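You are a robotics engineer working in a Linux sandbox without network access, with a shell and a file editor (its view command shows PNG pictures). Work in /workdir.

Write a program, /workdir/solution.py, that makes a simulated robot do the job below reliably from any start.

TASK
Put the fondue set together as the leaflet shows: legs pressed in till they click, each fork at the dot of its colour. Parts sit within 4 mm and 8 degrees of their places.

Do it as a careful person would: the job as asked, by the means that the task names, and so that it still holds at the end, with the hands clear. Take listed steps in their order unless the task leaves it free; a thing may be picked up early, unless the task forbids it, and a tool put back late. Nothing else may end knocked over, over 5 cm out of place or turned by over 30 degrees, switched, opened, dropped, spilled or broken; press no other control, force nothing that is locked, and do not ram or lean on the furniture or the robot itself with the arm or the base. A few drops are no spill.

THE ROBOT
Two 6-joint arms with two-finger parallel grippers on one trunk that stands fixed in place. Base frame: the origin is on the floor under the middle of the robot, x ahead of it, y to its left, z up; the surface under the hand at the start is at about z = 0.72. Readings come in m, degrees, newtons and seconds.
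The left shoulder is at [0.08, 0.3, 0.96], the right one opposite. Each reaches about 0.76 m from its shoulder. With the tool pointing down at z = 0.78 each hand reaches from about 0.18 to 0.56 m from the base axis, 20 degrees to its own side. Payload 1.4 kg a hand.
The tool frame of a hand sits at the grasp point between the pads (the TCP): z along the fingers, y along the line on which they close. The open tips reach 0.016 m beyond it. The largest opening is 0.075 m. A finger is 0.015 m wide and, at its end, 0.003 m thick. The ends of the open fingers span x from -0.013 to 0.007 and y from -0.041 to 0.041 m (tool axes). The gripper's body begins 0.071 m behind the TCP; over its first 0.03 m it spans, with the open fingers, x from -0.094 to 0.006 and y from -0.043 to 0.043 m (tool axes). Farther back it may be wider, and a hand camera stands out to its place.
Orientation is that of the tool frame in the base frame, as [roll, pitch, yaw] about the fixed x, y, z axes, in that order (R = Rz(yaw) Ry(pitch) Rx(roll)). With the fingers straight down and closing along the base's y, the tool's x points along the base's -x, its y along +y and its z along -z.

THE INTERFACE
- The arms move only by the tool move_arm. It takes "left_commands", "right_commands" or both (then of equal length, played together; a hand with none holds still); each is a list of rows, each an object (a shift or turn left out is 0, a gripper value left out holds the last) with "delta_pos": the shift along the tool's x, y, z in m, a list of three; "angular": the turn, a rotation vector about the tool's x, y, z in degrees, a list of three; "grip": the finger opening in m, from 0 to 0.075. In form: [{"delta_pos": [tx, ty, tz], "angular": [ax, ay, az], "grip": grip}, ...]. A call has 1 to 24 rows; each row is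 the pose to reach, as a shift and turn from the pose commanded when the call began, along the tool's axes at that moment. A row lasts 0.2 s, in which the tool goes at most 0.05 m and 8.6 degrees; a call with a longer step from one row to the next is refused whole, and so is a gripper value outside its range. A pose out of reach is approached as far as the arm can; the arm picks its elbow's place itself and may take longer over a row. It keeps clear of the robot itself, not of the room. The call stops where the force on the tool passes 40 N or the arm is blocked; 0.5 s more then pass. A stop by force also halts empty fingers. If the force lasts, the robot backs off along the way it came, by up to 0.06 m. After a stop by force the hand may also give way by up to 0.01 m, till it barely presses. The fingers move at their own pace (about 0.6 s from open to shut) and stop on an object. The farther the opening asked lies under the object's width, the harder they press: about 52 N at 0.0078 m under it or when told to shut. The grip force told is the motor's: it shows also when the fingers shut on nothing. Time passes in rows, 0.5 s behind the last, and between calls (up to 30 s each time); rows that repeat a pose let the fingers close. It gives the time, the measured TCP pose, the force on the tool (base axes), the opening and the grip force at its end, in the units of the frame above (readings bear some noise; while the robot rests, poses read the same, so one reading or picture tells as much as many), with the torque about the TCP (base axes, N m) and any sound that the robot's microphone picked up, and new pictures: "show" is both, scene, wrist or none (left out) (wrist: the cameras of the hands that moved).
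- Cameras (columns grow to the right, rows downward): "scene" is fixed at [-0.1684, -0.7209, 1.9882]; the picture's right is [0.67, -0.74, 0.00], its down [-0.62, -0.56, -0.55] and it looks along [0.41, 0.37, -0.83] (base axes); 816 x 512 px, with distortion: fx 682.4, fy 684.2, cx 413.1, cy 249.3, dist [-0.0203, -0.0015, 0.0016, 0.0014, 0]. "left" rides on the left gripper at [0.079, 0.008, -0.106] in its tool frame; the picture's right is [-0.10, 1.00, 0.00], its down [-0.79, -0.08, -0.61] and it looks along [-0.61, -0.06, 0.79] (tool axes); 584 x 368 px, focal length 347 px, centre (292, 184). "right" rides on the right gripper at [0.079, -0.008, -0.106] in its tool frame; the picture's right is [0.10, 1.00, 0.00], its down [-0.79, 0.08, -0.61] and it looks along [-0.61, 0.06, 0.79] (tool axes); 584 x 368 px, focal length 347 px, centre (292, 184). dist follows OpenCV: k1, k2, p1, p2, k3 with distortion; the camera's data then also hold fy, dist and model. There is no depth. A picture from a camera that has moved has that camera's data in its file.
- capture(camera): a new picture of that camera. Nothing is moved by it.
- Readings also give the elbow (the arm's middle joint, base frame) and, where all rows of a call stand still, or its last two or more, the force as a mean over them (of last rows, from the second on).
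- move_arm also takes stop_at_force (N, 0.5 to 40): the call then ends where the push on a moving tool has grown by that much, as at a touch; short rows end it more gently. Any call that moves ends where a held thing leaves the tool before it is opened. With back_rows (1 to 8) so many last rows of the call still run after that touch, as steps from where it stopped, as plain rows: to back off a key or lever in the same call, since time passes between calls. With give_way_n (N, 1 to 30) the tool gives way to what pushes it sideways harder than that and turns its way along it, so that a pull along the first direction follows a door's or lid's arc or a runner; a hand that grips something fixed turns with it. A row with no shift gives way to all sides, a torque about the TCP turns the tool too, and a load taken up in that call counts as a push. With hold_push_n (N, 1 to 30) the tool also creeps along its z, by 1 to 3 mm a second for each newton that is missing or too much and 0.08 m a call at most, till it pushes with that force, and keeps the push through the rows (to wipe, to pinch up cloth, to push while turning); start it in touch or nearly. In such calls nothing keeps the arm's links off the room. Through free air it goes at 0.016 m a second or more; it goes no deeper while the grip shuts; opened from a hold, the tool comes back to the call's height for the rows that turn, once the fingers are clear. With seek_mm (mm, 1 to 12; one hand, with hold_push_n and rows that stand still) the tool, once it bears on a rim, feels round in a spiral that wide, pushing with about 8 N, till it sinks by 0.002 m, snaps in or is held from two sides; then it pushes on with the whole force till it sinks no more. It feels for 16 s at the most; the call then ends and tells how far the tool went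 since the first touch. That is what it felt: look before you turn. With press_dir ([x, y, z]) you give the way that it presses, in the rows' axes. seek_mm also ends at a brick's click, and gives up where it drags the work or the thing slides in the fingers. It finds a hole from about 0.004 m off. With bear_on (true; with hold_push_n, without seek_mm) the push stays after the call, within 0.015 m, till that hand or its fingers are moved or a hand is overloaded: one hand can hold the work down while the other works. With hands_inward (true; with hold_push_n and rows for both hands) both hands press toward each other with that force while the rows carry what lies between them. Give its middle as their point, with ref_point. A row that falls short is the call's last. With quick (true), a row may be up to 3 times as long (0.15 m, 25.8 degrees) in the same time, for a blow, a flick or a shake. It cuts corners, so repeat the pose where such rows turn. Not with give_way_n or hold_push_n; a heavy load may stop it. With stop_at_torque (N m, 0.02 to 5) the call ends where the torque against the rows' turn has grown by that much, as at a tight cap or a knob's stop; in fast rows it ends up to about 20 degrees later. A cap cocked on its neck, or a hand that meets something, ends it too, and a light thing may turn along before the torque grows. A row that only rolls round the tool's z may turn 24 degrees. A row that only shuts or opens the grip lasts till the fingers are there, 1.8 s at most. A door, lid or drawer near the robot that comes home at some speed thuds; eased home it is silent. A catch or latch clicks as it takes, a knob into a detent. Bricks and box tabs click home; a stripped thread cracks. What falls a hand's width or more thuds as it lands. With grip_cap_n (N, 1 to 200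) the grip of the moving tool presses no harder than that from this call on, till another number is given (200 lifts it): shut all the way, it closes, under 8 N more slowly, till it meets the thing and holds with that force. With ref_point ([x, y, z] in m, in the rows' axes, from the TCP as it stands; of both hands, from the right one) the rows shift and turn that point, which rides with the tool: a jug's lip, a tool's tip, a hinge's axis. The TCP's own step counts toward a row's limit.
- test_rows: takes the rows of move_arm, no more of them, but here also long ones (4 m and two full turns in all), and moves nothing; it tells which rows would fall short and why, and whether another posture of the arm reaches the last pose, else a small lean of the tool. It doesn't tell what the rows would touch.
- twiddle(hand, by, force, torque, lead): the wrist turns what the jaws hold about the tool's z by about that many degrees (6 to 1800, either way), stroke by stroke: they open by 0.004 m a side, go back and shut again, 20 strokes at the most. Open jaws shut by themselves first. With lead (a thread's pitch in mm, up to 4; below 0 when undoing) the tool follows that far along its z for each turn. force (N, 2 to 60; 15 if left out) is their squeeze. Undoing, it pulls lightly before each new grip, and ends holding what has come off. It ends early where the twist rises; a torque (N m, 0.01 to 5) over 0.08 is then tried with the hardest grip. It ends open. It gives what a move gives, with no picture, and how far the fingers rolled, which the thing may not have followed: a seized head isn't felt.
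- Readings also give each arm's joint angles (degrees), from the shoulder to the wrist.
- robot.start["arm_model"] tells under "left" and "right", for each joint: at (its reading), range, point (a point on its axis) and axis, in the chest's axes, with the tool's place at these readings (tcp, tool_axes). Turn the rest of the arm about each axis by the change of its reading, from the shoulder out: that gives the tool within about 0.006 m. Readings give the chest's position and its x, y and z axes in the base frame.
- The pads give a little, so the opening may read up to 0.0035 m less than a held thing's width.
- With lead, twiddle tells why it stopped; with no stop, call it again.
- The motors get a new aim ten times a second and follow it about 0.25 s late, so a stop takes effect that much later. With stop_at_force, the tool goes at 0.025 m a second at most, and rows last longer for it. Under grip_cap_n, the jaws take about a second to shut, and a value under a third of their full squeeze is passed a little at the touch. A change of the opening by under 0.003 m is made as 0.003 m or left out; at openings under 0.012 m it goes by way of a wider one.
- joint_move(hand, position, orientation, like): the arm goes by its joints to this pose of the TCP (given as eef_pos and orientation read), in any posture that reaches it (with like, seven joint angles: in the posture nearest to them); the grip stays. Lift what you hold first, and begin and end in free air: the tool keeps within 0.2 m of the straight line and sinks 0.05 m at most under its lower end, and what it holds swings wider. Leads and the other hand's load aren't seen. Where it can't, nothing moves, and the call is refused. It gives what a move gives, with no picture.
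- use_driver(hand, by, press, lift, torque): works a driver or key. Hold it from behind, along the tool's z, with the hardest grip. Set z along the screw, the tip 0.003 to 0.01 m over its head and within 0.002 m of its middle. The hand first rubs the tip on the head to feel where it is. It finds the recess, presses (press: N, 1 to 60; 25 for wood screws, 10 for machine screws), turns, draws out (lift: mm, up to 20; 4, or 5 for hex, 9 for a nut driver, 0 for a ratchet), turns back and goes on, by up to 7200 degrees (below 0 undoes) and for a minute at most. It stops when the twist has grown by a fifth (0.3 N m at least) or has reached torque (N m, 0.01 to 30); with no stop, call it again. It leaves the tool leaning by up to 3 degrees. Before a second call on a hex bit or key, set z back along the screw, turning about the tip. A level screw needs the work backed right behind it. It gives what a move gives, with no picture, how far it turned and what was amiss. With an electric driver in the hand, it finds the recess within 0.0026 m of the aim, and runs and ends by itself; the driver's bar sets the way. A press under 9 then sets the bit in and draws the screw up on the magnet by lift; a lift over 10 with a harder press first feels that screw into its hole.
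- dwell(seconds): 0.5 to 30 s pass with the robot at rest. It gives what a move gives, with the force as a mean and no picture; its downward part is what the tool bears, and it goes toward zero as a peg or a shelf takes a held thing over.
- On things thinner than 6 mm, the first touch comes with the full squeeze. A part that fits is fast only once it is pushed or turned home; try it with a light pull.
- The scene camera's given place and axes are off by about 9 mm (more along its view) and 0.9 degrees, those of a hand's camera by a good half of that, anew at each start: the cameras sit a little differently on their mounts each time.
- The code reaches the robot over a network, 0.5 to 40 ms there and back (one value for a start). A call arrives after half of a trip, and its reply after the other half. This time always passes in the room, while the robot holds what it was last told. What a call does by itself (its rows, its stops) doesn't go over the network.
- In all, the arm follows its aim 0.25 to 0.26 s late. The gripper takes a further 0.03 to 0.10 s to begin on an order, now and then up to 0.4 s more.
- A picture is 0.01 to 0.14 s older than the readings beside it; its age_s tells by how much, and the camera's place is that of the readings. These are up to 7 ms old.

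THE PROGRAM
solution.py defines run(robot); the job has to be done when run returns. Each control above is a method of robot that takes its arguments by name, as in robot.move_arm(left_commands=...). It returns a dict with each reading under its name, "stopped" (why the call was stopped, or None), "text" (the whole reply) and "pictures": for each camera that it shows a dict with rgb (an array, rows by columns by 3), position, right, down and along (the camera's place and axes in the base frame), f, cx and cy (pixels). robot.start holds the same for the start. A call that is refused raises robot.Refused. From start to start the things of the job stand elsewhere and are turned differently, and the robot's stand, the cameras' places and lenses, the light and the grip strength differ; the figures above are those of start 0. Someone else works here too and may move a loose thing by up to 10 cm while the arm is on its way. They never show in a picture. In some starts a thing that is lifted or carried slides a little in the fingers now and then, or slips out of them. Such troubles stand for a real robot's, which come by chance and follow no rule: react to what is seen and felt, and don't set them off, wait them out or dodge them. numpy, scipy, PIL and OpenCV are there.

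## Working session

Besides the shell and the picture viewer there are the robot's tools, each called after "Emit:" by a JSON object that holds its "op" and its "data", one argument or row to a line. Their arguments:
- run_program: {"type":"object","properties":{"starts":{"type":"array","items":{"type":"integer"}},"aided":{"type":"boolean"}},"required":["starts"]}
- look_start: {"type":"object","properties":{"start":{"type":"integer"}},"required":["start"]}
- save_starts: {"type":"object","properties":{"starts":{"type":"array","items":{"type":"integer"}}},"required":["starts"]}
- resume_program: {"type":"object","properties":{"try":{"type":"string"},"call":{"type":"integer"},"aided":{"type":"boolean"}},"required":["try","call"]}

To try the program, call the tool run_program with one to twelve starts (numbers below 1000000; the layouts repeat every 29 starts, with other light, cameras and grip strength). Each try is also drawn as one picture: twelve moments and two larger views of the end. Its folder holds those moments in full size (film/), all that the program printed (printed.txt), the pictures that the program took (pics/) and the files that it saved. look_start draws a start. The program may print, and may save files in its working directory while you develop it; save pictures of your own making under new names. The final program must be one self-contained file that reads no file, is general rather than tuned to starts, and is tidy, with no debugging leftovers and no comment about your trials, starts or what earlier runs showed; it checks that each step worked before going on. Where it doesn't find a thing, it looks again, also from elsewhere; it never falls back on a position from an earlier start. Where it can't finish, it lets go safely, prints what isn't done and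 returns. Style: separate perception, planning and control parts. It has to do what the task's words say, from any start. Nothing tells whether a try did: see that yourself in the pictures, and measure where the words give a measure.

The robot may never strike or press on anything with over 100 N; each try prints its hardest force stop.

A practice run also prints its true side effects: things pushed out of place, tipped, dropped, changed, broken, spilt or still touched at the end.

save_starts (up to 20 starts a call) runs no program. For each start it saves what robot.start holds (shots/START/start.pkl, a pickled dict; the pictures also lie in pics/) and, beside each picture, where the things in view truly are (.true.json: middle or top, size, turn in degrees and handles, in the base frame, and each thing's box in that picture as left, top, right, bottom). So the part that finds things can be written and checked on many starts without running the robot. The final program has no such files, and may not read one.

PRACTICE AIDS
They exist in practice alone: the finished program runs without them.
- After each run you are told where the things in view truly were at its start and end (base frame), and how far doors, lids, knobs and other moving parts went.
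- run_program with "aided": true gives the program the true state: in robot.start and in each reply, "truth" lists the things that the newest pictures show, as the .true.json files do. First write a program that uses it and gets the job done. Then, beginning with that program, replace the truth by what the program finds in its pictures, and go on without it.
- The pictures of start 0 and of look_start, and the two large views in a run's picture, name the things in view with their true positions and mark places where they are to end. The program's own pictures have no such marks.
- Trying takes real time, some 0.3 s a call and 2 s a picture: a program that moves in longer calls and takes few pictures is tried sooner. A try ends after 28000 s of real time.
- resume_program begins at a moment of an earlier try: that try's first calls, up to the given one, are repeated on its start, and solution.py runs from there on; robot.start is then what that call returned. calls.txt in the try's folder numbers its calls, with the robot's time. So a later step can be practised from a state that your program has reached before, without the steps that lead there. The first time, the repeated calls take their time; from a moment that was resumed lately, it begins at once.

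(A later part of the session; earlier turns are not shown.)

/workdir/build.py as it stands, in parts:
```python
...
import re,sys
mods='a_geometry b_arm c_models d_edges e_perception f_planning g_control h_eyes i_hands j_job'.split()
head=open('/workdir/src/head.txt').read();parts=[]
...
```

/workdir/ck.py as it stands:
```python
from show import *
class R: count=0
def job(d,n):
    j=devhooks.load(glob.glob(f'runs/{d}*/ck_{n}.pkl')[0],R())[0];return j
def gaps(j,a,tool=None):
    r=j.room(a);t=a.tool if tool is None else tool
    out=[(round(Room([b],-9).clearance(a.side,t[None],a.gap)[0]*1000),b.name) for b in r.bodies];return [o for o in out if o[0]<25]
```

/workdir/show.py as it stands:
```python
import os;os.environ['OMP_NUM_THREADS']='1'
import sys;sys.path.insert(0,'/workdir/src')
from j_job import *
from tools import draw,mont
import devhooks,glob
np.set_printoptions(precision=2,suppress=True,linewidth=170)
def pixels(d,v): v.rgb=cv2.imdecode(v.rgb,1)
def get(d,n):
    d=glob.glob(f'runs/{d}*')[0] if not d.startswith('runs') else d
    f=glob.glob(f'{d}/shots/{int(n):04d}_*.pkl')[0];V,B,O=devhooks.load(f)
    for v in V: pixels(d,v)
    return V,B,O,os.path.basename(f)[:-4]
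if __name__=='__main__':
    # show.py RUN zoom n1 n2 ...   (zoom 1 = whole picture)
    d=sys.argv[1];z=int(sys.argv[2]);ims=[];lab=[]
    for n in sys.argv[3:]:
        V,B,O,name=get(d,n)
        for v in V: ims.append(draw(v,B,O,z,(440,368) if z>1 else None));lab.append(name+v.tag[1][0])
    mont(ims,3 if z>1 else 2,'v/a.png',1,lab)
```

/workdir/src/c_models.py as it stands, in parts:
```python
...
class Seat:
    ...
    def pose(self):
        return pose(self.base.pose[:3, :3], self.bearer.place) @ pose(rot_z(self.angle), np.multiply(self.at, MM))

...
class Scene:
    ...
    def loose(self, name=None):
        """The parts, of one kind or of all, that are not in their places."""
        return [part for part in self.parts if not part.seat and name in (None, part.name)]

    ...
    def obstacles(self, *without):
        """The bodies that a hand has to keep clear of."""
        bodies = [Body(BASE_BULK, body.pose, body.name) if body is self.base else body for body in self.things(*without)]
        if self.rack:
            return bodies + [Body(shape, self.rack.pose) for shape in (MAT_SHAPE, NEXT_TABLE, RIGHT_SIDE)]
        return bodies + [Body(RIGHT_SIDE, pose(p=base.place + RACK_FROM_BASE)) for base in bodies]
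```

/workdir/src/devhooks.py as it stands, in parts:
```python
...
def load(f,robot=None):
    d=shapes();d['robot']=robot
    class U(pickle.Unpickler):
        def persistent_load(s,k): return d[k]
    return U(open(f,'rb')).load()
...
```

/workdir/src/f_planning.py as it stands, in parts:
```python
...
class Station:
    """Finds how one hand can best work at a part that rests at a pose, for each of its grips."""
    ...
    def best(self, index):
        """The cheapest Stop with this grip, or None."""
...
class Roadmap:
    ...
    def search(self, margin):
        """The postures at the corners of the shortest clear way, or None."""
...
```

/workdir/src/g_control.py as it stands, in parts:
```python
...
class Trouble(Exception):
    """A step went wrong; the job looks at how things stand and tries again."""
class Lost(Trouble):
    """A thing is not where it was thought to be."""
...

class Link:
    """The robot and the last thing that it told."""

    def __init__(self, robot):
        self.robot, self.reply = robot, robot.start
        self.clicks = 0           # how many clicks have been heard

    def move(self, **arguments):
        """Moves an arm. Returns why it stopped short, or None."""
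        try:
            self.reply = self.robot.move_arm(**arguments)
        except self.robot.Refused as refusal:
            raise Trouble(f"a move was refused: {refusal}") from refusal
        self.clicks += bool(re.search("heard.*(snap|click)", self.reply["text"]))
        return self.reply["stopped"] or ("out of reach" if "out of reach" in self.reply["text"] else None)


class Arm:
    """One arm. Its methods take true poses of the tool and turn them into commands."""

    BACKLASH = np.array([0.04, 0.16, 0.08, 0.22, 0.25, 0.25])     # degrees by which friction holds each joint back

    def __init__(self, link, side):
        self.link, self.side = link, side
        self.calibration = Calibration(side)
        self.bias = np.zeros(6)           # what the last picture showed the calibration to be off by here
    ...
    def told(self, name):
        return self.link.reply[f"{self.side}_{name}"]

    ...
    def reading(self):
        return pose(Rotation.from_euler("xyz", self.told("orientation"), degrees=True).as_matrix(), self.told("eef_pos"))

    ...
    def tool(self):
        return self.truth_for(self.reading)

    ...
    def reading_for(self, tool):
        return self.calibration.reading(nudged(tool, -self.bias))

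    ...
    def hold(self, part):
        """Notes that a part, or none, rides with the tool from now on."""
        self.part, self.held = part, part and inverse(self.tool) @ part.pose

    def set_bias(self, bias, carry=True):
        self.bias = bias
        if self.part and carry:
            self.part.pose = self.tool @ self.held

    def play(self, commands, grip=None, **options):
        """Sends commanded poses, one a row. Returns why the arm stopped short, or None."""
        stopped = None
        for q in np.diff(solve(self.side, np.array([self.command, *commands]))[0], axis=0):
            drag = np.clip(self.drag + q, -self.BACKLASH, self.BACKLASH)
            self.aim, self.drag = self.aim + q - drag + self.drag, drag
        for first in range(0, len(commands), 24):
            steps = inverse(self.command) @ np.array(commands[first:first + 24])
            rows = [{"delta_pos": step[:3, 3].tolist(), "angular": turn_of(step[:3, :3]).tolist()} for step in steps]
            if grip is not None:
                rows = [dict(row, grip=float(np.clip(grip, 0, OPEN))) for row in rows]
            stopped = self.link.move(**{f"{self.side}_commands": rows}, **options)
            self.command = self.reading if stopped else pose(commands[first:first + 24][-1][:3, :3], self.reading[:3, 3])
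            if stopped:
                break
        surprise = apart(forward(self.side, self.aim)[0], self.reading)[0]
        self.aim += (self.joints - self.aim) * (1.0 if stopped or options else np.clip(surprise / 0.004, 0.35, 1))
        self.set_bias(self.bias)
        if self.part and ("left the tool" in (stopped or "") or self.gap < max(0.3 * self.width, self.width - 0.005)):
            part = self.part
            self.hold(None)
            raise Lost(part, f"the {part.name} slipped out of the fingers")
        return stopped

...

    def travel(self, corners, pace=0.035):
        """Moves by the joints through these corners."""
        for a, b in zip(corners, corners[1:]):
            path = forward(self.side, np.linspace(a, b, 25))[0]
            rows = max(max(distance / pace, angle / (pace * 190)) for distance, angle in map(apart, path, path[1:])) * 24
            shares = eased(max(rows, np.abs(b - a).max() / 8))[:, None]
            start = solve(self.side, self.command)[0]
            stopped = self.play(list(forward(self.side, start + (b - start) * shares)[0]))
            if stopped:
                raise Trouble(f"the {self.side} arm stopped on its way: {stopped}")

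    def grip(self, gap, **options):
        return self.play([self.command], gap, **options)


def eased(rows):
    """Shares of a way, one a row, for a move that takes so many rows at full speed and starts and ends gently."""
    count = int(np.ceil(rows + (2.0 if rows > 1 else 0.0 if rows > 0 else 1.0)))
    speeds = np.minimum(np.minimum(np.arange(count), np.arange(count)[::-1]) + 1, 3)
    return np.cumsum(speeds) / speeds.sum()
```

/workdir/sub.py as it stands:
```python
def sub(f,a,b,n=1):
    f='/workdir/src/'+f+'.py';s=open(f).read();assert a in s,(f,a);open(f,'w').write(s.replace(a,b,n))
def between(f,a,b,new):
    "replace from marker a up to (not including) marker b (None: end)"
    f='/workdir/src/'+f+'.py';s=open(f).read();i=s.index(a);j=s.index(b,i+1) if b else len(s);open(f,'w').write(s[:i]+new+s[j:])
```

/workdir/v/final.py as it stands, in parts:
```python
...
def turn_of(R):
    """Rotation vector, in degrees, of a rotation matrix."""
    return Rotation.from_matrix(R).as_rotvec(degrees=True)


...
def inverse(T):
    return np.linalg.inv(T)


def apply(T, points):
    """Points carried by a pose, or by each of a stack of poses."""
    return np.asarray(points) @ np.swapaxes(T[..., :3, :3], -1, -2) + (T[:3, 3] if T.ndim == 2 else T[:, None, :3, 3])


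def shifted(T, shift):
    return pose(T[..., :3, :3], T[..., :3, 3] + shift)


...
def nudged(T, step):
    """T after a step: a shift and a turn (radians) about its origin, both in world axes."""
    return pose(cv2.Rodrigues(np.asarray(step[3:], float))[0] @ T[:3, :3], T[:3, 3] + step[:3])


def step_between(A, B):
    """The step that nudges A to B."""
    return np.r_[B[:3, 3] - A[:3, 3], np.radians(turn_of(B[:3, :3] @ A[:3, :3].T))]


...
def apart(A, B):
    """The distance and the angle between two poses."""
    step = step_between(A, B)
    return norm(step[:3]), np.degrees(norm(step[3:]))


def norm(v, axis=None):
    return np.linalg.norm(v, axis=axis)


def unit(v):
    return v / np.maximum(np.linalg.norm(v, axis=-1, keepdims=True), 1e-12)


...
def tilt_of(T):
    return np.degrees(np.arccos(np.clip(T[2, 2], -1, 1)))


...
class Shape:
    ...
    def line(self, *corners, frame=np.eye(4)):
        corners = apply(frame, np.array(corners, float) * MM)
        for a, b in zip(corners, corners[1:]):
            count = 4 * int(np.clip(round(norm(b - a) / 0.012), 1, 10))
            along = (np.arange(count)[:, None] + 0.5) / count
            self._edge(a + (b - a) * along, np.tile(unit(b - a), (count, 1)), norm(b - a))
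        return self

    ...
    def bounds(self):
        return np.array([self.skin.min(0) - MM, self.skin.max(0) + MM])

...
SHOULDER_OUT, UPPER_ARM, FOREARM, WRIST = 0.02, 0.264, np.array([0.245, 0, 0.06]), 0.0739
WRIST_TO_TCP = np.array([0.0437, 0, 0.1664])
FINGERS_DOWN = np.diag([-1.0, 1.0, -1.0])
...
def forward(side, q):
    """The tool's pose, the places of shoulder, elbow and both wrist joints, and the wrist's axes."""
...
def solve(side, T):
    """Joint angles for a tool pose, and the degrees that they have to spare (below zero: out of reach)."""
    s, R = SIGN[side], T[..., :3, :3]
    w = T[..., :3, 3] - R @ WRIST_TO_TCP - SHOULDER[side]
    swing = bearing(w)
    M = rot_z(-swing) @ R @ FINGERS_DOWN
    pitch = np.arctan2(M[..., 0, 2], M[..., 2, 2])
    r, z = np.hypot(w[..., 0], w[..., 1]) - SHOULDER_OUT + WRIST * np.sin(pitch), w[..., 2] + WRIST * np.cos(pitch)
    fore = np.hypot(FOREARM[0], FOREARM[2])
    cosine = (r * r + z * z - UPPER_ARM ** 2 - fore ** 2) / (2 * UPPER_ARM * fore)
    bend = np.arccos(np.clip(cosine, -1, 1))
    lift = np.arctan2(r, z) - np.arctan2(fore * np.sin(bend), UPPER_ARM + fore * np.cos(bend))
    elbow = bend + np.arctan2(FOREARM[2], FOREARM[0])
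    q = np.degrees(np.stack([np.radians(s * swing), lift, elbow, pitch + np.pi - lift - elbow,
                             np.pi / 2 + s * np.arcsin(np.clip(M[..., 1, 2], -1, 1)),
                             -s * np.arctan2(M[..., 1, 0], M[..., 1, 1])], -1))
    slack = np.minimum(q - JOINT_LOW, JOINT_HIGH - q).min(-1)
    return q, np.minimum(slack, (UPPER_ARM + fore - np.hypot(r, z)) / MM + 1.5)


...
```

View /workdir/v/a.png

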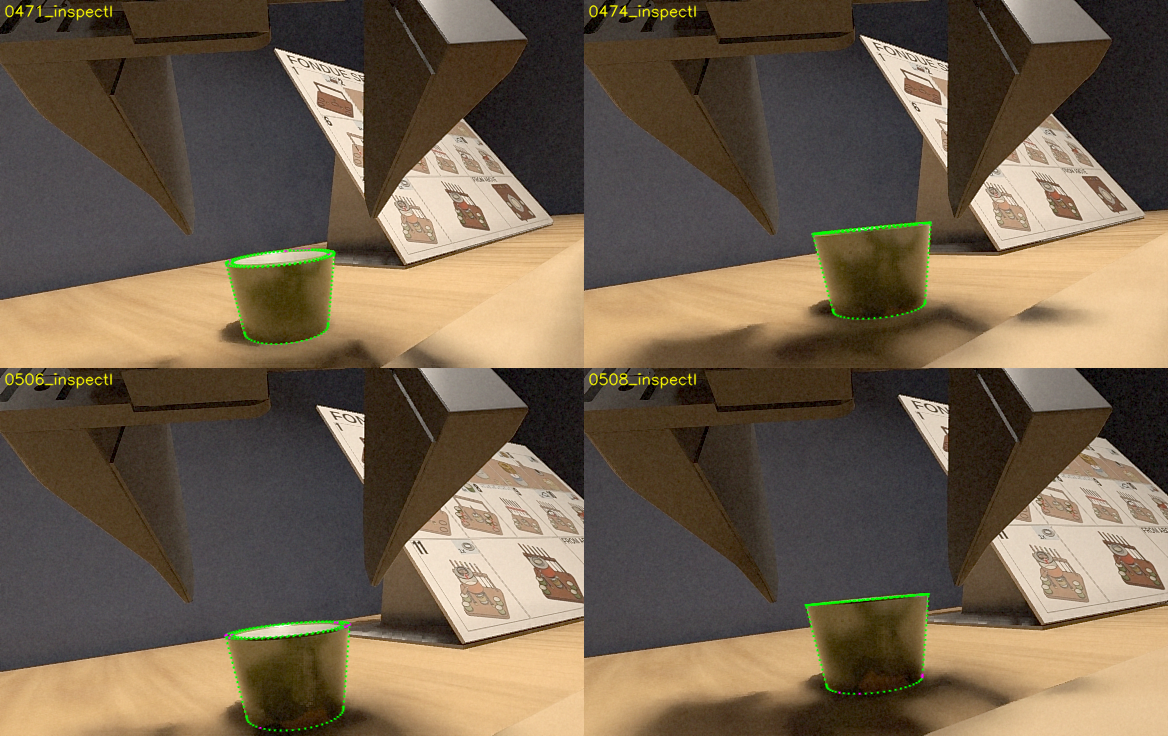

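```bash
cd /workdir; ls runs/024_start82; head -c 1500 runs/024_start82/calls.txt
```

```text
calls.txt
ck_116.pkl
ck_156.pkl
ck_195.pkl
ck_235.pkl
ck_277.pkl
ck_346.pkl
ck_381.pkl
ck_413.pkl
ck_450.pkl
ck_467.pkl
ck_479.pkl
ck_48.pkl
ck_502.pkl
ck_515.pkl
ck_527.pkl
ck_539.pkl
ck_79.pkl
film
film.png
log.txt
pics
printed.txt
raw.txt
shots
solution.py
src
1 18.5 s move_arm
2 20.6 s move_arm
3 20.6 s capture
4 23.3 s move_arm
5 23.3 s capture
6 26.9 s move_arm
7 26.9 s capture
8 30.3 s move_arm
9 30.4 s capture
10 33.1 s move_arm
11 33.2 s capture
12 35.8 s move_arm
13 35.8 s capture
14 39.4 s move_arm
15 43.7 s move_arm
16 43.7 s capture
17 46.5 s move_arm
18 46.5 s capture
19 50.7 s move_arm
20 50.8 s capture
21 53.7 s move_arm
22 53.8 s capture
23 56.0 s move_arm
24 56.0 s capture
25 58.6 s move_arm
26 58.6 s capture
27 61.5 s move_arm
28 61.5 s capture
29 66.0 s move_arm
30 66.1 s capture
31 68.4 s move_arm
32 68.4 s capture
33 70.1 s move_arm
34 70.2 s capture
35 72.1 s move_arm
36 72.1 s capture
37 74.1 s move_arm
38 74.1 s capture
39 78.2 s move_arm
40 81.5 s move_arm
41 81.5 s capture
42 83.7 s move_arm
43 83.8 s capture
44 85.9 s move_arm
45 85.9 s capture
46 88.0 s move_arm
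47 88.1 s capture
48 111.6 s dwell
49 113.2 s move_arm
50 117.2 s move_arm
51 118.6 s move_arm
52 118.6 s capture
53 120.1 s move_arm
54 121.5 s move_arm
55 121.5 s capture
56 122.4 s move_arm
57 123.9 s move_arm
58 125.4 s move_arm
59 125.5 s capture
60 128.7 s move_arm
61 130.8 s move_arm
62 133.0 s move_arm
63 138.0 s move_arm
64 138.0 s capture
65 138.2 s capture
66 140.1 s move_arm
67 140.1 s capture
68 140.3 s capture
69 142.1 s move_arm
70 144.2 s move_arm
71 146.0 s move_arm
72 146.0 s capture
73 146.2 s capture
74 147.9 s move_arm
75 149.2 s move_arm
76 150.8 s move_arm
77 150.8 s capture
78 151.0 s capture
79 152.5 s dwell
80 158.0 s move
```

```bash
cd /workdir && ./lg 024_start82 "." 170 | grep -E "^\[4(6[7-9]|7)"; grep -h -A5 -E "==== cup.*from \[7" runs/02[2-4]*/log.txt | grep -E "====|at grip|gap|measure" | sed 's/ bias.*//' | cut -c1-140; cat > d8.py <<'E'
from ck import *
j=job('024_start82',467);sc=j.scene
cup=sc.loose('cup')[0];print(cup.place)
for a in j.arms.values():
    st=Station(a,cup.kind,cup.pose,sc.obstacles(cup))
    n=0
    for k,g in enumerate(st.grips):
        if np.isfinite(st.bounds[k]):
            s=st.best(k);tip=apply(g.tool,[(0.0055,0,0.0156),(-.005,0,.0156)])*1000
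            print(a.side,k,'lean',round(180-tilt_of(g.tool),1),'tips',tip[:,[0,2]].round(1).tolist(),'cost',g.cost,round(st.bounds[k],2),s and round(s.cost,2), s and solve(a.side,a.reading_for(s.tool))[0].round(0))
E
python3 d8.py
```

```text
[467] CHECKPOINT haul cpu 154 t 711
[467] ==== cup left 7.08 from [738.7,14.2,720.6] lean 58.47 grip [-23.9,0.0,43.1] open 73.00
[471] inspect cup 0.74 moved [1.0,0.7,0.9] tilt 1.67
[474] inspect cup 0.82 moved [-2.0,0.4,0.3] tilt 0.51
[475] at grip [-0.5,0.1,0.4] [-3.6,1.7,2.0]
[476] gap 0.00 53.00 36.80 [2.0,-0.3,-0.2]
[478] Trouble the fingers did not close on the cup
[479] CHECKPOINT trouble cpu 159 t 736
[440] ==== cup left 0.43 from [716.5,267.8,720.9] lean 47.40 grip [-2.4,0.0,33.9] open 73.00
[449] at grip [0.4,-0.8,-0.5] [-6.7,0.1,1.7]
[450] gap 50.60 53.00 50.80 [3.6,-0.3,2.8]
[452] measure 1 0.76 slid [-0.3,0.1,-1.0] [0.0,-0.6,-0.0]
[477] ==== cup left 5.46 from [779.8,166.9,721.0] lean 59.85 grip [-15.9,-1.4,43.1] open 73.00
[483] ==== cup left 5.11 from [777.9,169.8,721.4] lean 59.02 grip [-14.7,-1.3,40.8] open 73.00
[492] at grip [-0.7,-0.5,1.4] [0.9,-0.3,0.5]
[493] gap 50.20 53.00 52.60 [-0.4,-0.1,0.7]
[495] measure 1 0.74 slid [-2.6,-0.1,3.5] [-0.4,0.4,0.6]
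[467] ==== cup left 7.08 from [738.7,14.2,720.6] lean 58.47 grip [-23.9,0.0,43.1] open 73.00
[475] at grip [-0.5,0.1,0.4] [-3.6,1.7,2.0]
[476] gap 0.00 53.00 36.80 [2.0,-0.3,-0.2]
[502] ==== cup left 7.85 from [746.3,9.7,721.5] lean 59.50 grip [-22.7,0.0,40.8] open 73.00
[511] at grip [4.1,-1.9,11.2] [-1.1,0.7,-2.1]
[512] gap 0.00 53.00 36.70 [-3.7,2.1,-1.6]
[551] ==== cup right 1.89 from [718.7,-60.4,720.3] lean 50.55 grip [-5.0,0.0,38.2] open 73.00
[562] at grip [-3.4,-1.4,-1.2] [-6.1,-1.8,0.5]
[563] gap 50.30 53.00 55.20 [5.3,1.4,0.6]
[565] measure 1 0.87 slid [-3.0,-0.4,3.2] [0.8,1.9,-0.9]
[0.74 0.01 0.72]
left 30 lean 57.0 tips [[-7.3, 19.0], [-1.5, 27.8]] cost 4.4863333333333335 1.0 None None
left 32 lean 60.0 tips [[0.5, 19.0], [5.7, 28.1]] cost 2.8333333333333335 1.03 None None
left 33 lean 60.0 tips [[-6.5, 19.0], [-1.3, 28.1]] cost 4.583333333333333 0.38 None None
left 64 lean 57.0 tips [[-9.1, 24.0], [-3.3, 32.8]] cost 4.9863333333333335 0.71 None None
left 66 lean 60.0 tips [[-1.0, 24.0], [4.3, 33.1]] cost 3.3333333333333335 0.76 None None
left 67 lean 60.0 tips [[-8.0, 24.0], [-2.7, 33.1]] cost 5.083333333333334 0.28 None None
left 72 lean 57.0 tips [[-7.7, 26.0], [-2.0, 34.8]] cost 3.9000000000000004 0.84 None None
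left 73 lean 57.0 tips [[-7.6, 26.0], [-1.9, 34.8]] cost 3.9000000000000004 0.86 None None
left 74 lean 57.0 tips [[-11.7, 26.0], [-6.0, 34.8]] cost 4.7 0.48 None None
left 75 lean 57.0 tips [[-11.6, 26.0], [-5.9, 34.8]] cost 4.7 0.49 3.09 [19. 86. 31.  3. 74. -9.]
left 78 lean 58.5 tips [[-3.1, 26.0], [2.4, 35.0]] cost 3.1 0.93 None None
left 79 lean 58.5 tips [[-3.1, 26.0], [2.4, 35.0]] cost 3.1 0.95 None None
left 80 lean 58.5 tips [[-7.1, 26.0], [-1.6, 35.0]] cost 3.9000000000000004 0.53 None None
left 81 lean 58.5 tips [[-7.1, 26.0], [-1.6, 35.0]] cost 3.9000000000000004 0.54 None None
left 82 lean 58.5 tips [[-11.1, 26.0], [-5.6, 35.0]] cost 4.7 0.3 None None
left 83 lean 58.5 tips [[-11.0, 26.0], [-5.6, 35.0]] cost 4.7 0.31 None None
left 84 lean 60.0 tips [[1.5, 26.0], [6.8, 35.1]] cost 2.3 1.05 None None
left 85 lean 60.0 tips [[1.5, 26.0], [6.8, 35.1]] cost 2.3 1.08 None None
left 86 lean 60.0 tips [[-2.5, 26.0], [2.8, 35.1]] cost 3.1 0.6 None None
left 87 lean 60.0 tips [[-2.4, 26.0], [2.8, 35.1]] cost 3.1 0.61 None None
left 88 lean 60.0 tips [[-6.5, 26.0], [-1.2, 35.1]] cost 3.9000000000000004 0.34 None None
left 89 lean 60.0 tips [[-6.4, 26.0], [-1.2, 35.1]] cost 3.9000000000000004 0.35 None None
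left 90 lean 60.0 tips [[-10.5, 26.0], [-5.2, 35.1]] cost 4.7 0.19 None None
left 91 lean 60.0 tips [[-10.4, 26.0], [-5.2, 35.1]] cost 4.7 0.2 None None
left 94 lean 57.0 tips [[-4.8, 28.0], [1.0, 36.8]] cost 3.6 1.24 None None
left 95 lean 57.0 tips [[-4.7, 28.0], [1.0, 36.8]] cost 3.6 1.26 None None
left 96 lean 57.0 tips [[-8.8, 28.0], [-3.0, 36.8]] cost 4.4 0.7 None None
left 97 lean 57.0 tips [[-8.7, 28.0], [-3.0, 36.8]] cost 4.4 0.72 None None
left 98 lean 57.0 tips [[-12.8, 28.0], [-7.0, 36.8]] cost 5.2 0.4 None None
left 99 lean 57.0 tips [[-12.7, 28.0], [-7.0, 36.8]] cost 5.2 0.41 2.31 [19. 85. 33.  3. 74. -9.]
left 100 lean 58.5 tips [[-0.3, 28.0], [5.2, 37.0]] cost 2.8 1.33 None None
left 101 lean 58.5 tips [[-0.3, 28.0], [5.2, 37.0]] cost 2.8 1.36 None None
left 102 lean 58.5 tips [[-4.3, 28.0], [1.2, 37.0]] cost 3.6 0.75 None None
left 103 lean 58.5 tips [[-4.3, 28.0], [1.2, 37.0]] cost 3.6 0.77 None None
left 104 lean 58.5 tips [[-8.3, 28.0], [-2.8, 37.0]] cost 4.4 0.43 None None
left 105 lean 58.5 tips [[-8.3, 28.0], [-2.8, 37.0]] cost 4.4 0.44 None None
left 106 lean 58.5 tips [[-12.3, 28.0], [-6.8, 37.0]] cost 5.2 0.24 3.59 [ 18.  86.  32.   2.  69. -12.]
left 107 lean 58.5 tips [[-12.3, 28.0], [-6.8, 37.0]] cost 5.2 0.25 None None
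left 108 lean 60.0 tips [[0.2, 28.0], [5.4, 37.1]] cost 2.8 0.84 None None
left 109 lean 60.0 tips [[0.2, 28.0], [5.4, 37.1]] cost 2.8 0.86 None None
left 110 lean 60.0 tips [[-3.8, 28.0], [1.4, 37.1]] cost 3.6 0.48 None None
left 111 lean 60.0 tips [[-3.8, 28.0], [1.4, 37.1]] cost 3.6 0.49 None None
left 112 lean 60.0 tips [[-7.8, 28.0], [-2.6, 37.1]] cost 4.4 0.27 None None
left 113 lean 60.0 tips [[-7.8, 28.0], [-2.6, 37.1]] cost 4.4 0.28 None None
left 114 lean 60.0 tips [[-11.8, 28.0], [-6.6, 37.1]] cost 5.2 0.15 None None
left 115 lean 60.0 tips [[-11.8, 28.0], [-6.6, 37.1]] cost 5.2 0.16 None None
left 118 lean 57.0 tips [[-5.8, 30.0], [-0.1, 38.8]] cost 4.1 1.03 None None
left 119 lean 57.0 tips [[-5.8, 30.0], [-0.1, 38.8]] cost 4.1 1.05 None None
left 120 lean 57.0 tips [[-9.8, 30.0], [-4.1, 38.8]] cost 4.9 0.59 None None
left 121 lean 57.0 tips [[-9.8, 30.0], [-4.1, 38.8]] cost 4.9 0.6 None None
left 122 lean 57.0 tips [[-13.8, 30.0], [-8.1, 38.8]] cost 5.7 0.33 1.31 [ 18.  87.  28.   6.  69. -12.]
left 123 lean 57.0 tips [[-13.8, 30.0], [-8.1, 38.8]] cost 5.7 0.34 1.67 [19. 84. 34.  2. 74. -9.]
left 124 lean 58.5 tips [[-1.5, 30.0], [3.9, 39.0]] cost 3.3 1.08 None None
left 125 lean 58.5 tips [[-1.5, 30.0], [3.9, 39.0]] cost 3.3 1.11 None None
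left 126 lean 58.5 tips [[-5.5, 30.0], [-0.1, 39.0]] cost 4.1 0.61 None None
left 127 lean 58.5 tips [[-5.5, 30.0], [-0.1, 39.0]] cost 4.1 0.63 None None
left 128 lean 58.5 tips [[-9.5, 30.0], [-4.1, 39.0]] cost 4.9 0.35 2.2 [ 18.  87.  28.   4.  69. -12.]
left 129 lean 58.5 tips [[-9.5, 30.0], [-4.0, 39.0]] cost 4.9 0.36 None None
left 130 lean 58.5 tips [[-13.5, 30.0], [-8.1, 39.0]] cost 5.7 0.2 1.74 [ 18.  84.  34.   1.  69. -12.]
left 131 lean 58.5 tips [[-13.5, 30.0], [-8.0, 39.0]] cost 5.7 0.21 1.62 [19. 82. 39. -2. 74. -8.]
left 132 lean 60.0 tips [[-1.2, 30.0], [4.0, 39.1]] cost 3.3 0.67 None None
left 133 lean 60.0 tips [[-1.2, 30.0], [4.0, 39.1]] cost 3.3 0.68 None None
left 134 lean 60.0 tips [[-5.2, 30.0], [0.0, 39.1]] cost 4.1 0.38 None None
left 135 lean 60.0 tips [[-5.2, 30.0], [0.0, 39.1]] cost 4.1 0.39 None None
left 136 lean 60.0 tips [[-9.2, 30.0], [-4.0, 39.1]] cost 4.9 0.21 None None
left 137 lean 60.0 tips [[-9.2, 30.0], [-4.0, 39.1]] cost 4.9 0.22 None None
left 138 lean 60.0 tips [[-13.2, 30.0], [-8.0, 39.1]] cost 5.7 0.12 None None
left 139 lean 60.0 tips [[-13.2, 30.0], [-7.9, 39.1]] cost 5.7 0.13 None None
right 115 lean 60.0 tips [[-11.8, 28.0], [-6.6, 37.1]] cost 5.2 1.34 None None
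right 138 lean 60.0 tips [[-13.2, 30.0], [-8.0, 39.1]] cost 5.7 1.15 None None
right 139 lean 60.0 tips [[-13.2, 30.0], [-7.9, 39.1]] cost 5.7 1.07 None None
```

```bash
cd /workdir && ./lg 024_start81 "." 150 | awk -F'[][]' '$2>=585' | head -40; ./rw 024_start81 596 615 right; echo; ./lg 024_start86 "." 150 | awk -F'[][]' '$2>=640' | head -30; ./rw 024_start86 664 676 right
```

```text
[8.2,-6.2,-10.9]]
[586] measure 3 0.70 slid [1.1,-0.1,-1.9] [-0.0,1.7,0.0]
[586] hover [-2.8,-1.6,115.5] tilt 1.30 yaw -0.20
[591] settled [-0.6,0.7,116.2] tilt 0.21 [-1.4,0.9,-1.9]
[596] measure 3 0.73 slid [0.1,0.0,0.1] [0.0,0.3,-0.1]
[596] hover [-0.8,-0.1,115.8] tilt 0.46 yaw 0.01
[597] settled [0.5,0.8,116.6] tilt 0.10 [0.0,0.0,-1.7]
[598] pecked [0.6,1.5,94.3] tilt 0.10 [2.6,0.2,0.8]
[604] measure 3 0.72 slid [0.0,0.0,0.0] [-0.1,-0.0,0.0]
[604] in hole True [-0.5,1.5,-0.0] tilt 0.22
[610] measure 2 0.33 slid [0.0,0.0,0.0] [0.0,0.0,0.0]
[610] down [-33.3,-4.1,2.9] tilt 7.60
[617] Trouble the base is not where it was
[618] CHECKPOINT trouble cpu 195 t 929
[627] BASE moved [-15.2,-14.2,0.0]
[627] Trouble there is no place to put the fork down
[628] CHECKPOINT trouble cpu 205 t 956
[628] Trouble there is no place to put the fork down
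[629] CHECKPOINT trouble cpu 206 t 958
[629] Trouble there is no place to put the fork down
597 {}[(r,3)]None [0.5531,-0.2054,1.0453] [0.0,0.0,-1.7] 0.0128
598 {hold_push_n:2.5}[(r,8)]None [0.553,-0.2047,1.023] [2.6,0.2,0.8] 0.0128
599 {}[(r,1)]None [0.5531,-0.2055,1.0187] [2.7,-0.4,3.6] 0.0128
602 {}[(l,8)]None [0.5532,-0.2054,1.0186] [1.8,0.2,1.5] 0.0127
603 {}[(l,6)]None [0.5532,-0.2055,1.0186] [2.4,0.3,1.8] 0.0127
605 {}[(r,5)]None [0.5734,-0.2028,1.013] [1.3,-0.4,10.6] 0.0128
606 {}[(r,7)]None [0.5922,-0.202,0.9934] [1.2,-0.3,20.2] 0.0131
607 {}[(r,8)]None [0.5382,-0.2068,0.9184] [-1.5,-2.1,22.0] 0.013
608 {hold_push_n:3}[(r,8)]None [0.5404,-0.2064,0.9255] [4.1,-1.2,3.4] 0.013
611 {}[(r,5)]None [0.5084,-0.2248,0.9411] [2.7,-4.1,-1.6] 0.013
612 {}[(r,7)]None [0.521,-0.2181,0.9755] [-2.1,-6.6,-3.1] 0.0131
613 {}[(r,6)]None [0.5434,-0.2108,1.0147] [2.9,-5.9,-0.9] 0.0132
614 {}[(r,6)]None [0.5484,-0.1825,1.0486] [-1.3,-0.6,-1.0] 0.0127

[644] colours [2,4,1,5,0,3] caps [[14.8,1.4,-14.6],
[7.0,5.0,1.1],
[7.5,-6.1,-3.9]]
[644] ==== fork right 0.99 from [463.7,-491.6,850.5] lean 50.00 grip [-5.0,0.0,47.2] open 33.60
[647] inspect fork 0.79 moved [-1.3,1.0,2.2] tilt 0.94
[651] inspect fork 0.71 moved [-0.5,0.2,-0.8] tilt 1.94
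[652] at grip [0.8,0.4,-1.0] [0.4,-0.6,0.9]
[653] gap 12.80 13.60 54.70 [2.1,0.2,1.8]
[659] measure 1 0.84 slid [0.5,-0.2,-2.2] [0.1,2.9,-0.2]
[667] measure 3 0.57 slid [0.8,-0.5,1.1] [0.1,-4.9,-0.1]
[667] hover [14.7,5.7,130.8] tilt 6.22 yaw -0.20
[672] settled [-15.3,-12.5,107.0] tilt 7.38 [-1.4,0.0,15.7]
[677] measure 3 0.43 slid [-8.4,0.5,-2.6] [0.4,1.6,-0.4]
[677] hover [-15.7,-12.8,115.6] tilt 5.88 yaw 0.38
[679] settled [-9.5,-7.2,119.4] tilt 13.23 [-1.7,-1.4,2.4]
[684] measure 3 0.58 slid [5.1,-0.4,3.0] [-0.3,-2.2,0.3]
[684] hover [-5.2,-4.4,115.9] tilt 15.59 yaw 0.09
[690] settled [-54.7,-43.9,82.0] tilt 0.82 [-11.8,-10.6,32.8]
[691] pecked [-106.6,-92.4,65.8] tilt 14.28 [1.8,-0.7,0.5]
[696] measure 3 0.20 slid [0.0,0.0,0.0] [0.0,0.0,0.0]
[696] in hole False [93.4,-112.9,-2.0] tilt 18.41
[703] measure 3 0.29 slid [0.0,0.0,0.0] [0.0,0.0,0.0]
[710] measure 3 0.25 slid [0.0,0.0,0.0] [0.0,0.0,0.0]
[711] Trouble the fork is not to be seen in the fingers
[712] CHECKPOINT trouble cpu 250 t 1155
[712] Trouble there is no place to put the fork down
[713] CHECKPOINT trouble cpu 251 t 1157
[713] Trouble there is no place to put the fork down
[714] CHECKPOINT trouble cpu 252 t 1158
[714] Trouble there is no place to put the fork down
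665 {}[(l,6)]None [0.551,0.0843,1.0624] [-2.3,-1.7,-1.1] 0.0128
666 {}[(l,6)]None [0.551,0.0843,1.0624] [-2.3,-1.9,-1.1] 0.0128
668 {}[(r,13)]None [0.5418,0.0781,1.0541] [-3.3,-3.2,-2.6] 0.0128
669 {}[(r,11)]None [0.5425,0.0817,1.0461] [-3.1,-1.9,-1.2] 0.0128
670 {}[(r,14)]None [0.544,0.083,1.0455] [-3.0,-1.6,0.6] 0.0128
671 {}[(r,14)]None [0.5363,0.0757,1.0436] [-0.4,-0.3,5.8] 0.0128
672 {}[(r,18)]None [0.5193,0.0623,1.0382] [-1.4,0.0,15.7] 0.0128
675 {}[(l,5)]None [0.5193,0.0622,1.0382] [-1.8,0.0,16.7] 0.0128
676 {}[(l,5)]None [0.5193,0.0621,1.0382] [-1.0,-0.4,16.0] 0.0128
```

```bash
cd /workdir && for r in 023_start58 023_start75; do ./lg $r "." 110 | awk '/==== fork/{f=1} /==== ring/{f=0} f' | grep -E "====|pecked|in hole|down|PLACED|hover" | sed 's/ yaw.*//; s/ from.*lean/ lean/' ; done | head -120
```

```text
[563] ==== fork right 0.61 lean 40.00 grip [-5.3,0.0,63.5] open 33.60
[586] hover [5.7,3.9,128.3] tilt 2.12
[596] hover [-1.1,-0.5,115.5] tilt 0.36
[599] pecked [0.1,0.2,94.3] tilt 0.08 [-0.2,-0.3,-0.9]
[605] in hole True [-0.8,-0.4,0.0] tilt 0.23
[611] down [-0.1,0.6,0.4] tilt 0.09
[617] PLACED fork 0.63 [0.3,0.9,1.1] tilt 0.19
[618] ==== fork right 0.12 lean 40.00 grip [-5.3,0.0,48.5] open 33.60
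[643] hover [1.3,0.9,125.6] tilt 0.30
[649] hover [0.7,-1.6,115.6] tilt 0.60
[653] pecked [1.7,0.5,114.5] tilt 0.53 [1.4,0.4,3.4]
[659] hover [-0.8,1.4,117.3] tilt 0.44
[664] pecked [1.1,-0.1,115.0] tilt 0.48 [0.9,0.7,6.8]
[670] hover [-1.6,-1.6,115.4] tilt 0.89
[675] pecked [0.6,-0.2,93.1] tilt 0.33 [3.8,2.1,0.3]
[681] in hole True [-0.6,-0.5,0.0] tilt 0.55
[687] down [1.1,1.1,0.8] tilt 0.36
[693] PLACED fork 0.69 [-0.2,1.3,0.5] tilt 0.30
[694] ==== fork right 0.35 lean 30.00 grip [-4.9,0.0,64.3] open 33.60
[699] ==== fork right 0.29 lean 29.88 grip [-4.9,0.0,64.3] open 33.60
[722] hover [-1.8,2.0,121.7] tilt 0.79
[730] hover [1.3,0.4,117.8] tilt 0.43
[735] pecked [0.5,0.2,101.4] tilt 0.12 [3.7,1.9,2.5]
[741] in hole True [-0.2,0.7,0.0] tilt 0.19
[747] down [-0.8,-0.0,0.8] tilt 0.30
[753] PLACED fork 0.66 [0.4,-0.5,0.6] tilt 0.36
[754] ==== fork right 0.16 lean 40.00 grip [-5.3,0.0,48.5] open 33.60
[759] ==== fork right 0.20 lean 40.21 grip [-5.3,0.0,48.5] open 33.60
[781] hover [-1.8,1.2,125.1] tilt 0.76
[786] hover [0.5,-1.1,116.0] tilt 0.68
[791] pecked [1.1,0.7,113.8] tilt 0.42 [1.3,0.6,5.8]
[796] hover [-3.8,1.1,115.9] tilt 1.29
[805] hover [-1.0,-0.2,116.6] tilt 0.37
[807] pecked [1.2,0.0,94.1] tilt 0.31 [1.8,1.4,1.2]
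[812] in hole True [1.8,2.0,-0.0] tilt 0.22
[818] down [-0.6,0.7,0.5] tilt 0.10
[824] PLACED fork 0.65 [-0.7,1.4,0.6] tilt 0.43
[825] ==== fork right 0.11 lean 40.00 grip [-5.3,0.0,48.5] open 33.60
[850] hover [-0.4,-0.5,127.4] tilt 0.48
[858] hover [-0.4,2.1,117.4] tilt 0.14
[863] pecked [-0.3,-1.9,96.4] tilt 0.34 [2.0,1.3,0.8]
[868] in hole True [1.7,-1.3,-0.0] tilt 0.57
[874] down [1.1,-1.1,0.8] tilt 0.41
[880] PLACED fork 0.62 [0.2,0.6,0.3] tilt 0.57
[881] ==== fork right 0.13 lean 40.00 grip [-5.3,0.0,48.5] open 33.60
[907] hover [1.8,-3.1,128.5] tilt 1.45
[916] hover [-1.4,2.0,118.6] tilt 1.11
[921] pecked [7.7,2.9,117.6] tilt 1.46 [0.0,-0.4,8.3]
[926] hover [2.1,1.7,119.7] tilt 1.06
[931] pecked [4.4,0.9,119.4] tilt 0.54 [-2.8,-0.1,4.3]
[936] hover [0.8,1.5,114.8] tilt 0.97
[941] pecked [-5.6,-3.7,114.7] tilt 1.02 [-0.1,0.9,8.8]
[946] hover [-5.2,-5.0,115.1] tilt 1.05
[955] hover [-0.7,-1.7,116.0] tilt 0.37
[960] pecked [5.0,0.2,113.9] tilt 0.92 [-0.1,-0.5,7.2]
[965] hover [-1.7,-0.0,115.2] tilt 1.33
[970] pecked [4.9,1.0,114.8] tilt 0.86 [-0.4,0.5,5.2]
[975] hover [-1.5,-0.4,115.5] tilt 1.46
[980] pecked [9.7,2.1,114.7] tilt 1.53 [0.8,-1.1,7.7]
[985] hover [-5.1,-0.5,114.9] tilt 2.62
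[994] hover [-0.6,-0.6,116.1] tilt 0.20
[996] pecked [2.8,-0.4,96.9] tilt 0.20 [-2.4,0.2,-1.5]
[1001] in hole True [-0.4,0.6,0.0] tilt 0.72
[1007] down [-1.1,0.4,0.1] tilt 1.09
[1013] PLACED fork 0.79 [0.6,0.5,0.2] tilt 0.22
[485] ==== fork right 0.70 lean 40.00 grip [-5.3,0.0,48.5] open 24.60
[508] hover [3.0,4.3,125.4] tilt 1.62
[518] hover [0.5,0.0,115.6] tilt 0.69
[523] pecked [0.9,1.5,115.1] tilt 0.28 [-3.6,-1.9,-1.5]
[529] hover [-6.1,-3.6,117.5] tilt 1.47
[538] hover [0.5,1.7,117.6] tilt 0.36
[543] pecked [-0.4,1.8,92.8] tilt 0.15 [4.6,1.9,1.0]
[549] in hole True [-1.4,0.5,0.0] tilt 0.47
[555] down [0.9,0.8,0.2] tilt 0.12
[561] PLACED fork 0.71 [1.2,0.5,0.4] tilt 0.34
[562] ==== fork right 0.11 lean 40.00 grip [-5.3,0.0,48.5] open 33.60
[587] hover [5.9,3.7,127.0] tilt 2.96
[597] hover [2.3,1.9,120.6] tilt 0.43
[599] pecked [-1.3,0.2,90.2] tilt 0.42 [4.1,2.1,2.0]
[605] in hole True [0.2,-0.8,0.0] tilt 0.78
[611] down [-0.5,0.7,0.4] tilt 0.01
[617] PLACED fork 0.61 [-0.1,0.8,-0.1] tilt 0.32
[618] ==== fork right 0.68 lean 40.00 grip [-5.3,0.0,63.5] open 33.60
[623] ==== fork right 0.88 lean 39.83 grip [-5.3,0.0,48.5] open 24.60
[647] hover [4.9,1.3,127.7] tilt 1.63
[657] hover [-1.7,0.6,114.9] tilt 0.57
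[662] pecked [-2.2,2.1,92.0] tilt 0.50 [4.5,1.2,1.3]
[668] in hole True [-1.0,-1.3,0.0] tilt 0.51
[674] down [0.4,-0.3,0.2] tilt 0.28
[680] PLACED fork 0.69 [-0.0,0.1,-0.0] tilt 0.33
[681] ==== fork right 0.12 lean 40.00 grip [-5.3,0.0,48.5] open 33.60
[686] ==== fork right 0.12 lean 39.07 grip [-5.3,0.0,48.5] open 33.60
[708] hover [3.8,3.7,126.3] tilt 1.96
[717] hover [0.6,0.9,117.5] tilt 0.56
[722] pecked [-1.0,1.5,92.6] tilt 0.25 [3.7,0.5,1.7]
[728] in hole True [0.6,-1.0,-0.0] tilt 0.40
[734] down [-4.1,0.6,0.4] tilt 2.10
[740] PLACED fork 0.61 [-1.7,1.7,-0.0] tilt 0.77
[741] ==== fork right 0.11 lean 40.00 grip [-5.3,0.0,48.5] open 33.60
[766] hover [0.4,-1.1,128.0] tilt 0.98
[774] hover [-0.5,1.9,118.7] tilt 0.43
[779] pecked [7.4,2.9,117.8] tilt 1.32 [2.6,-0.1,6.9]
[784] hover [-1.0,1.5,119.0] tilt 2.12
[789] pecked [-6.4,-3.0,101.0] tilt 1.31 [2.4,0.9,1.6]
[794] in hole True [1.9,-1.4,0.0] tilt 0.86
[800] down [0.8,-1.3,0.5] tilt 0.46
[806] PLACED fork 0.70 [-0.4,1.1,-0.1] tilt 0.67
[807] ==== fork right 0.11 lean 40.00 grip [-5.3,0.0,48.5] open 33.60
[833] hover [6.2,0.5,125.7] tilt 2.01
[842] hover [-1.0,-1.1,115.3] tilt 0.43
[847] pecked [1.9,-0.1,114.7] tilt 0.49 [1.5,0.7,5.1]
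[852] hover [-2.4,0.1,116.1] tilt 1.13
[861] hover [-0.8,1.5,115.9] tilt 0.20
[866] pecked [1.1,1.7,93.8] tilt 0.07 [3.2,0.5,1.5]
[871] in hole True [0.2,0.5,0.0] tilt 0.61
[877] down [0.9,0.4,0.2] tilt 0.05
[883] PLACED fork 0.67 [-0.2,1.2,-0.3] tilt 0.39
```

```bash
cd /workdir && python3 - <<'E'
import pickle
s=pickle.load(open('shots/1/start.pkl','rb'));print([k for k in s if 'joint' in k], s['left_joint angles'] if 'left_joint angles' in s else None)
from sub import *
# ---- arm
sub('b_arm','WRIST_TO_TCP = np.array','STRAIGHT = np.degrees(np.arctan2(FOREARM[2], FOREARM[0]))     # the elbow\'s angle at full stretch\nWRIST_TO_TCP = np.array')
sub('b_arm','elbow = bend + np.arctan2(FOREARM[2], FOREARM[0])','elbow = bend + np.radians(STRAIGHT)')
sub('g_control','''class Link:''','''class Misheld(Trouble):
    """The held part has to be put down and gripped anew."""


class Link:''')
between('g_control','    def move(self, **arguments):','class Arm:','''    def move(self, control, **arguments):
        """Moves an arm by one of the robot's controls. Returns why it stopped short, or None."""
        try:
            self.reply = getattr(self.robot, control)(**arguments)
        except self.robot.Refused as refusal:
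            raise Trouble(f"a move was refused: {refusal}") from refusal
        self.clicks += bool(re.search("heard.*(snap|click)", self.reply["text"]))
        return self.reply["stopped"] or ("out of reach" if "out of reach" in self.reply["text"] else None)


''')
between('g_control','    def play(self, commands','    def travel(self','''    def command_for(self, q):
        """The command that would hold the joints at these angles if they had no friction."""
        return nudged(self.command, step_between(*forward(self.side, [self.aim + self.drag, q])[0]))

    def expect(self, commands):
        """Works out where these commands will leave the joints, and their friction."""
        free = forward(self.side, self.aim + self.drag)[0]
        path = [nudged(free, step_between(self.command, command)) for command in commands]
        for q in solve(self.side, np.array(path))[0]:
            self.drag = np.clip(q - self.aim, -self.BACKLASH, self.BACKLASH)
            self.aim = q - self.drag

    def play(self, commands, grip=None, **options):
        """Sends commanded poses, one a row. Returns why the arm stopped short, or None."""
        stopped = None
        self.expect(commands)
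        for first in range(0, len(commands), 24):
            steps = inverse(self.command) @ np.array(commands[first:first + 24])
            rows = [{"delta_pos": step[:3, 3].tolist(), "angular": turn_of(step[:3, :3]).tolist()} for step in steps]
            if grip is not None:
                rows = [dict(row, grip=float(np.clip(grip, 0, OPEN))) for row in rows]
            stopped = self.link.move("move_arm", **{f"{self.side}_commands": rows}, **options)
            self.command = self.reading if stopped else pose(commands[first:first + 24][-1][:3, :3], self.reading[:3, 3])
            if stopped:
                break
        if self.told("joint angles")[3] < STRAIGHT:
            self.bend_elbow()
        surprise = apart(forward(self.side, self.aim)[0], self.reading)[0]
        self.aim += (self.joints - self.aim) * (1.0 if stopped or options else np.clip(surprise / 0.004, 0.35, 1))
        self.set_bias(self.bias)
        if self.part and ("left the tool" in (stopped or "") or self.gap < max(0.3 * self.width, self.width - 0.005)):
            part = self.part
            self.hold(None)
            raise Lost(part, f"the {part.name} slipped out of the fingers")
        return stopped

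    def bend_elbow(self):
        """Rows cannot bring back an elbow that has gone through its full stretch, but a move by the joints can."""
        goal = shifted(self.reading, unit(SHOULDER[self.side] - self.reading[:3, 3]) * 0.006 + UP * 0.008)
        log('ELBOW', self.told("joint angles"))  # dev
        self.link.move("joint_move", hand=self.side, position=goal[:3, 3].tolist(),
                       orientation=Rotation.from_matrix(goal[:3, :3]).as_euler("xyz", degrees=True).tolist(),
                       like=np.insert(solve(self.side, goal)[0], 2, 0).tolist())
        log('ELBOW now', self.told("joint angles"), (self.reading - goal)[:3, 3] / MM)  # dev
        self.command = pose(goal[:3, :3], self.reading[:3, 3])

    def slide(self, tool, pace=0.012, onward=None):
        """Moves straight to a pose nearby, so many metres a row, allowing for the joints' friction.

        With onward, the friction is then taken up for a move in that direction, which will so keep its line.
        """
        q = solve(self.side, self.reading_for(tool))[0]
        goal = self.command_for(q + np.where(np.abs(q - self.aim) > 0.04, self.BACKLASH * np.sign(q - self.aim), self.drag))
        shares = eased(max(apart(self.command, goal)[0] / pace, np.abs(q - self.aim).max() / 3))
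        commands = [between(self.command, goal, share) for share in shares]
        if onward is not None:
            ahead = solve(self.side, self.reading_for(shifted(tool, onward * 0.006)))[0] - q
            commands += [goal, self.command_for(q + np.clip(ahead, -self.BACKLASH, self.BACKLASH))]
        return self.play(commands)

    def miss(self, tool, levers=np.zeros((1, 3))):
        """How far some points that ride with the tool are from where this pose puts them; height counts less."""
        return norm((apply(tool, levers) - apply(self.tool, levers)) * (1, 1, 0.4), axis=1).max()

    def settle(self, tool, tolerance, levers=np.zeros((1, 3)), tries=3, onward=None):
        """Corrects the command till the miss is small. Returns False if the hand seems to have met something."""
        force = self.force
        for n in range(tries):
            before = self.miss(tool, levers)
            if before < tolerance and (n or onward is None):
                break
            stopped = self.slide(tool, onward=onward)
            if stopped or norm(self.force - force) > 14 or self.miss(tool, levers) > max(0.006, 0.8 * before):
                log('MET', stopped, self.force - force, before / MM, self.miss(tool, levers) / MM)  # dev
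                return False
        return True

    def follow(self, tool):
        """Moves straight to a pose, getting back on the line after each stretch."""
        start = self.tool
        count = 1 + int(apart(start, tool)[0] / 0.03)
        for n in range(count):
            stopped = self.slide(between(start, tool, (n + 1) / count))
            if stopped:
                raise Trouble(f"the {self.side} hand was stopped: {stopped}")

    def press(self, force, rows, path=(), direction=-UP):
        """Creeps down till the tool pushes with this force, then keeps that push along a path of the tool."""
        steps = [self.command @ inverse(self.reading_for(path[0])) @ self.reading_for(tool) for tool in path]
        return self.play([self.command] * rows + steps, hold_push_n=force, press_dir=(direction @ self.tool[:3, :3]).tolist())

    def drag_along(self, way):
        """Slides what the fingers pinch over the table. It is borne up lightly meanwhile, or it would wedge."""
        start, asked = self.tool[:3, 3], np.zeros(3)
        for _ in range(3 + int(norm(way) / 0.025)):
            left = (start + way - self.tool[:3, 3]) * (1, 1, 0)
            if norm(left) < 0.005 or norm(asked + left - way) > 0.05:
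                break
            step = unit(left) * min(norm(left), 0.025)
            stopped = self.press(1, 0, [shifted(self.tool, step * share) for share in np.linspace(0, 1, 9)], UP)
            log('drag', (self.tool[:3, 3] - start) / MM, self.force, stopped)  # dev
            if stopped:
                return
            asked += step
        self.slide(shifted(self.tool, 0.7 * (self.tool[:3, 3] - start - asked) * (1, 1, 0)))     # takes the strain off

''')
sub('g_control','''    def grip(self, gap, **options):
        return self.play([self.command], gap, **options)''','''    def grip(self, gap):
        self.play([self.command], gap)''')
E
grep -n "pace=\|stretch\b\|\.grip(" src/*.py | grep -v "^src/g_control" | cut -c1-140
```

```text
['left_joint angles', 'right_joint angles'] [0.1, 4.9, 0.0, 89.5, 85.9, 90.3, -0.2]
src/b_arm.py:13:STRAIGHT = np.degrees(np.arctan2(FOREARM[2], FOREARM[0]))     # the elbow's angle at full stretch
src/c_models.py:113:def grips_at_stretch(width, top):
src/c_models.py:179:         grips_across(53, {19: 0, 24: 0.5}, lambda z: 34 - z, TILTS, 0.3, (0, 8, 15)) + grips_at_stretch(53, 34),
src/f_planning.py:46:    """How much a posture is disliked: near the joints' ends or the full stretch, or with a twisted wrist."""
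src/i_hands.py:47:        arm.grip(stop.gap)
src/i_hands.py:63:            arm.grip(0)
src/i_hands.py:68:            arm.grip(stop.gap)
src/i_hands.py:104:        arm.grip(stop.gap)
src/i_hands.py:156:        arm.grip(0.04)
src/i_hands.py:161:        arm.grip(0)
src/i_hands.py:166:            arm.follow(goal @ hold, 0.015, pace=0.005)
src/i_hands.py:170:            arm.grip(0.04)
```

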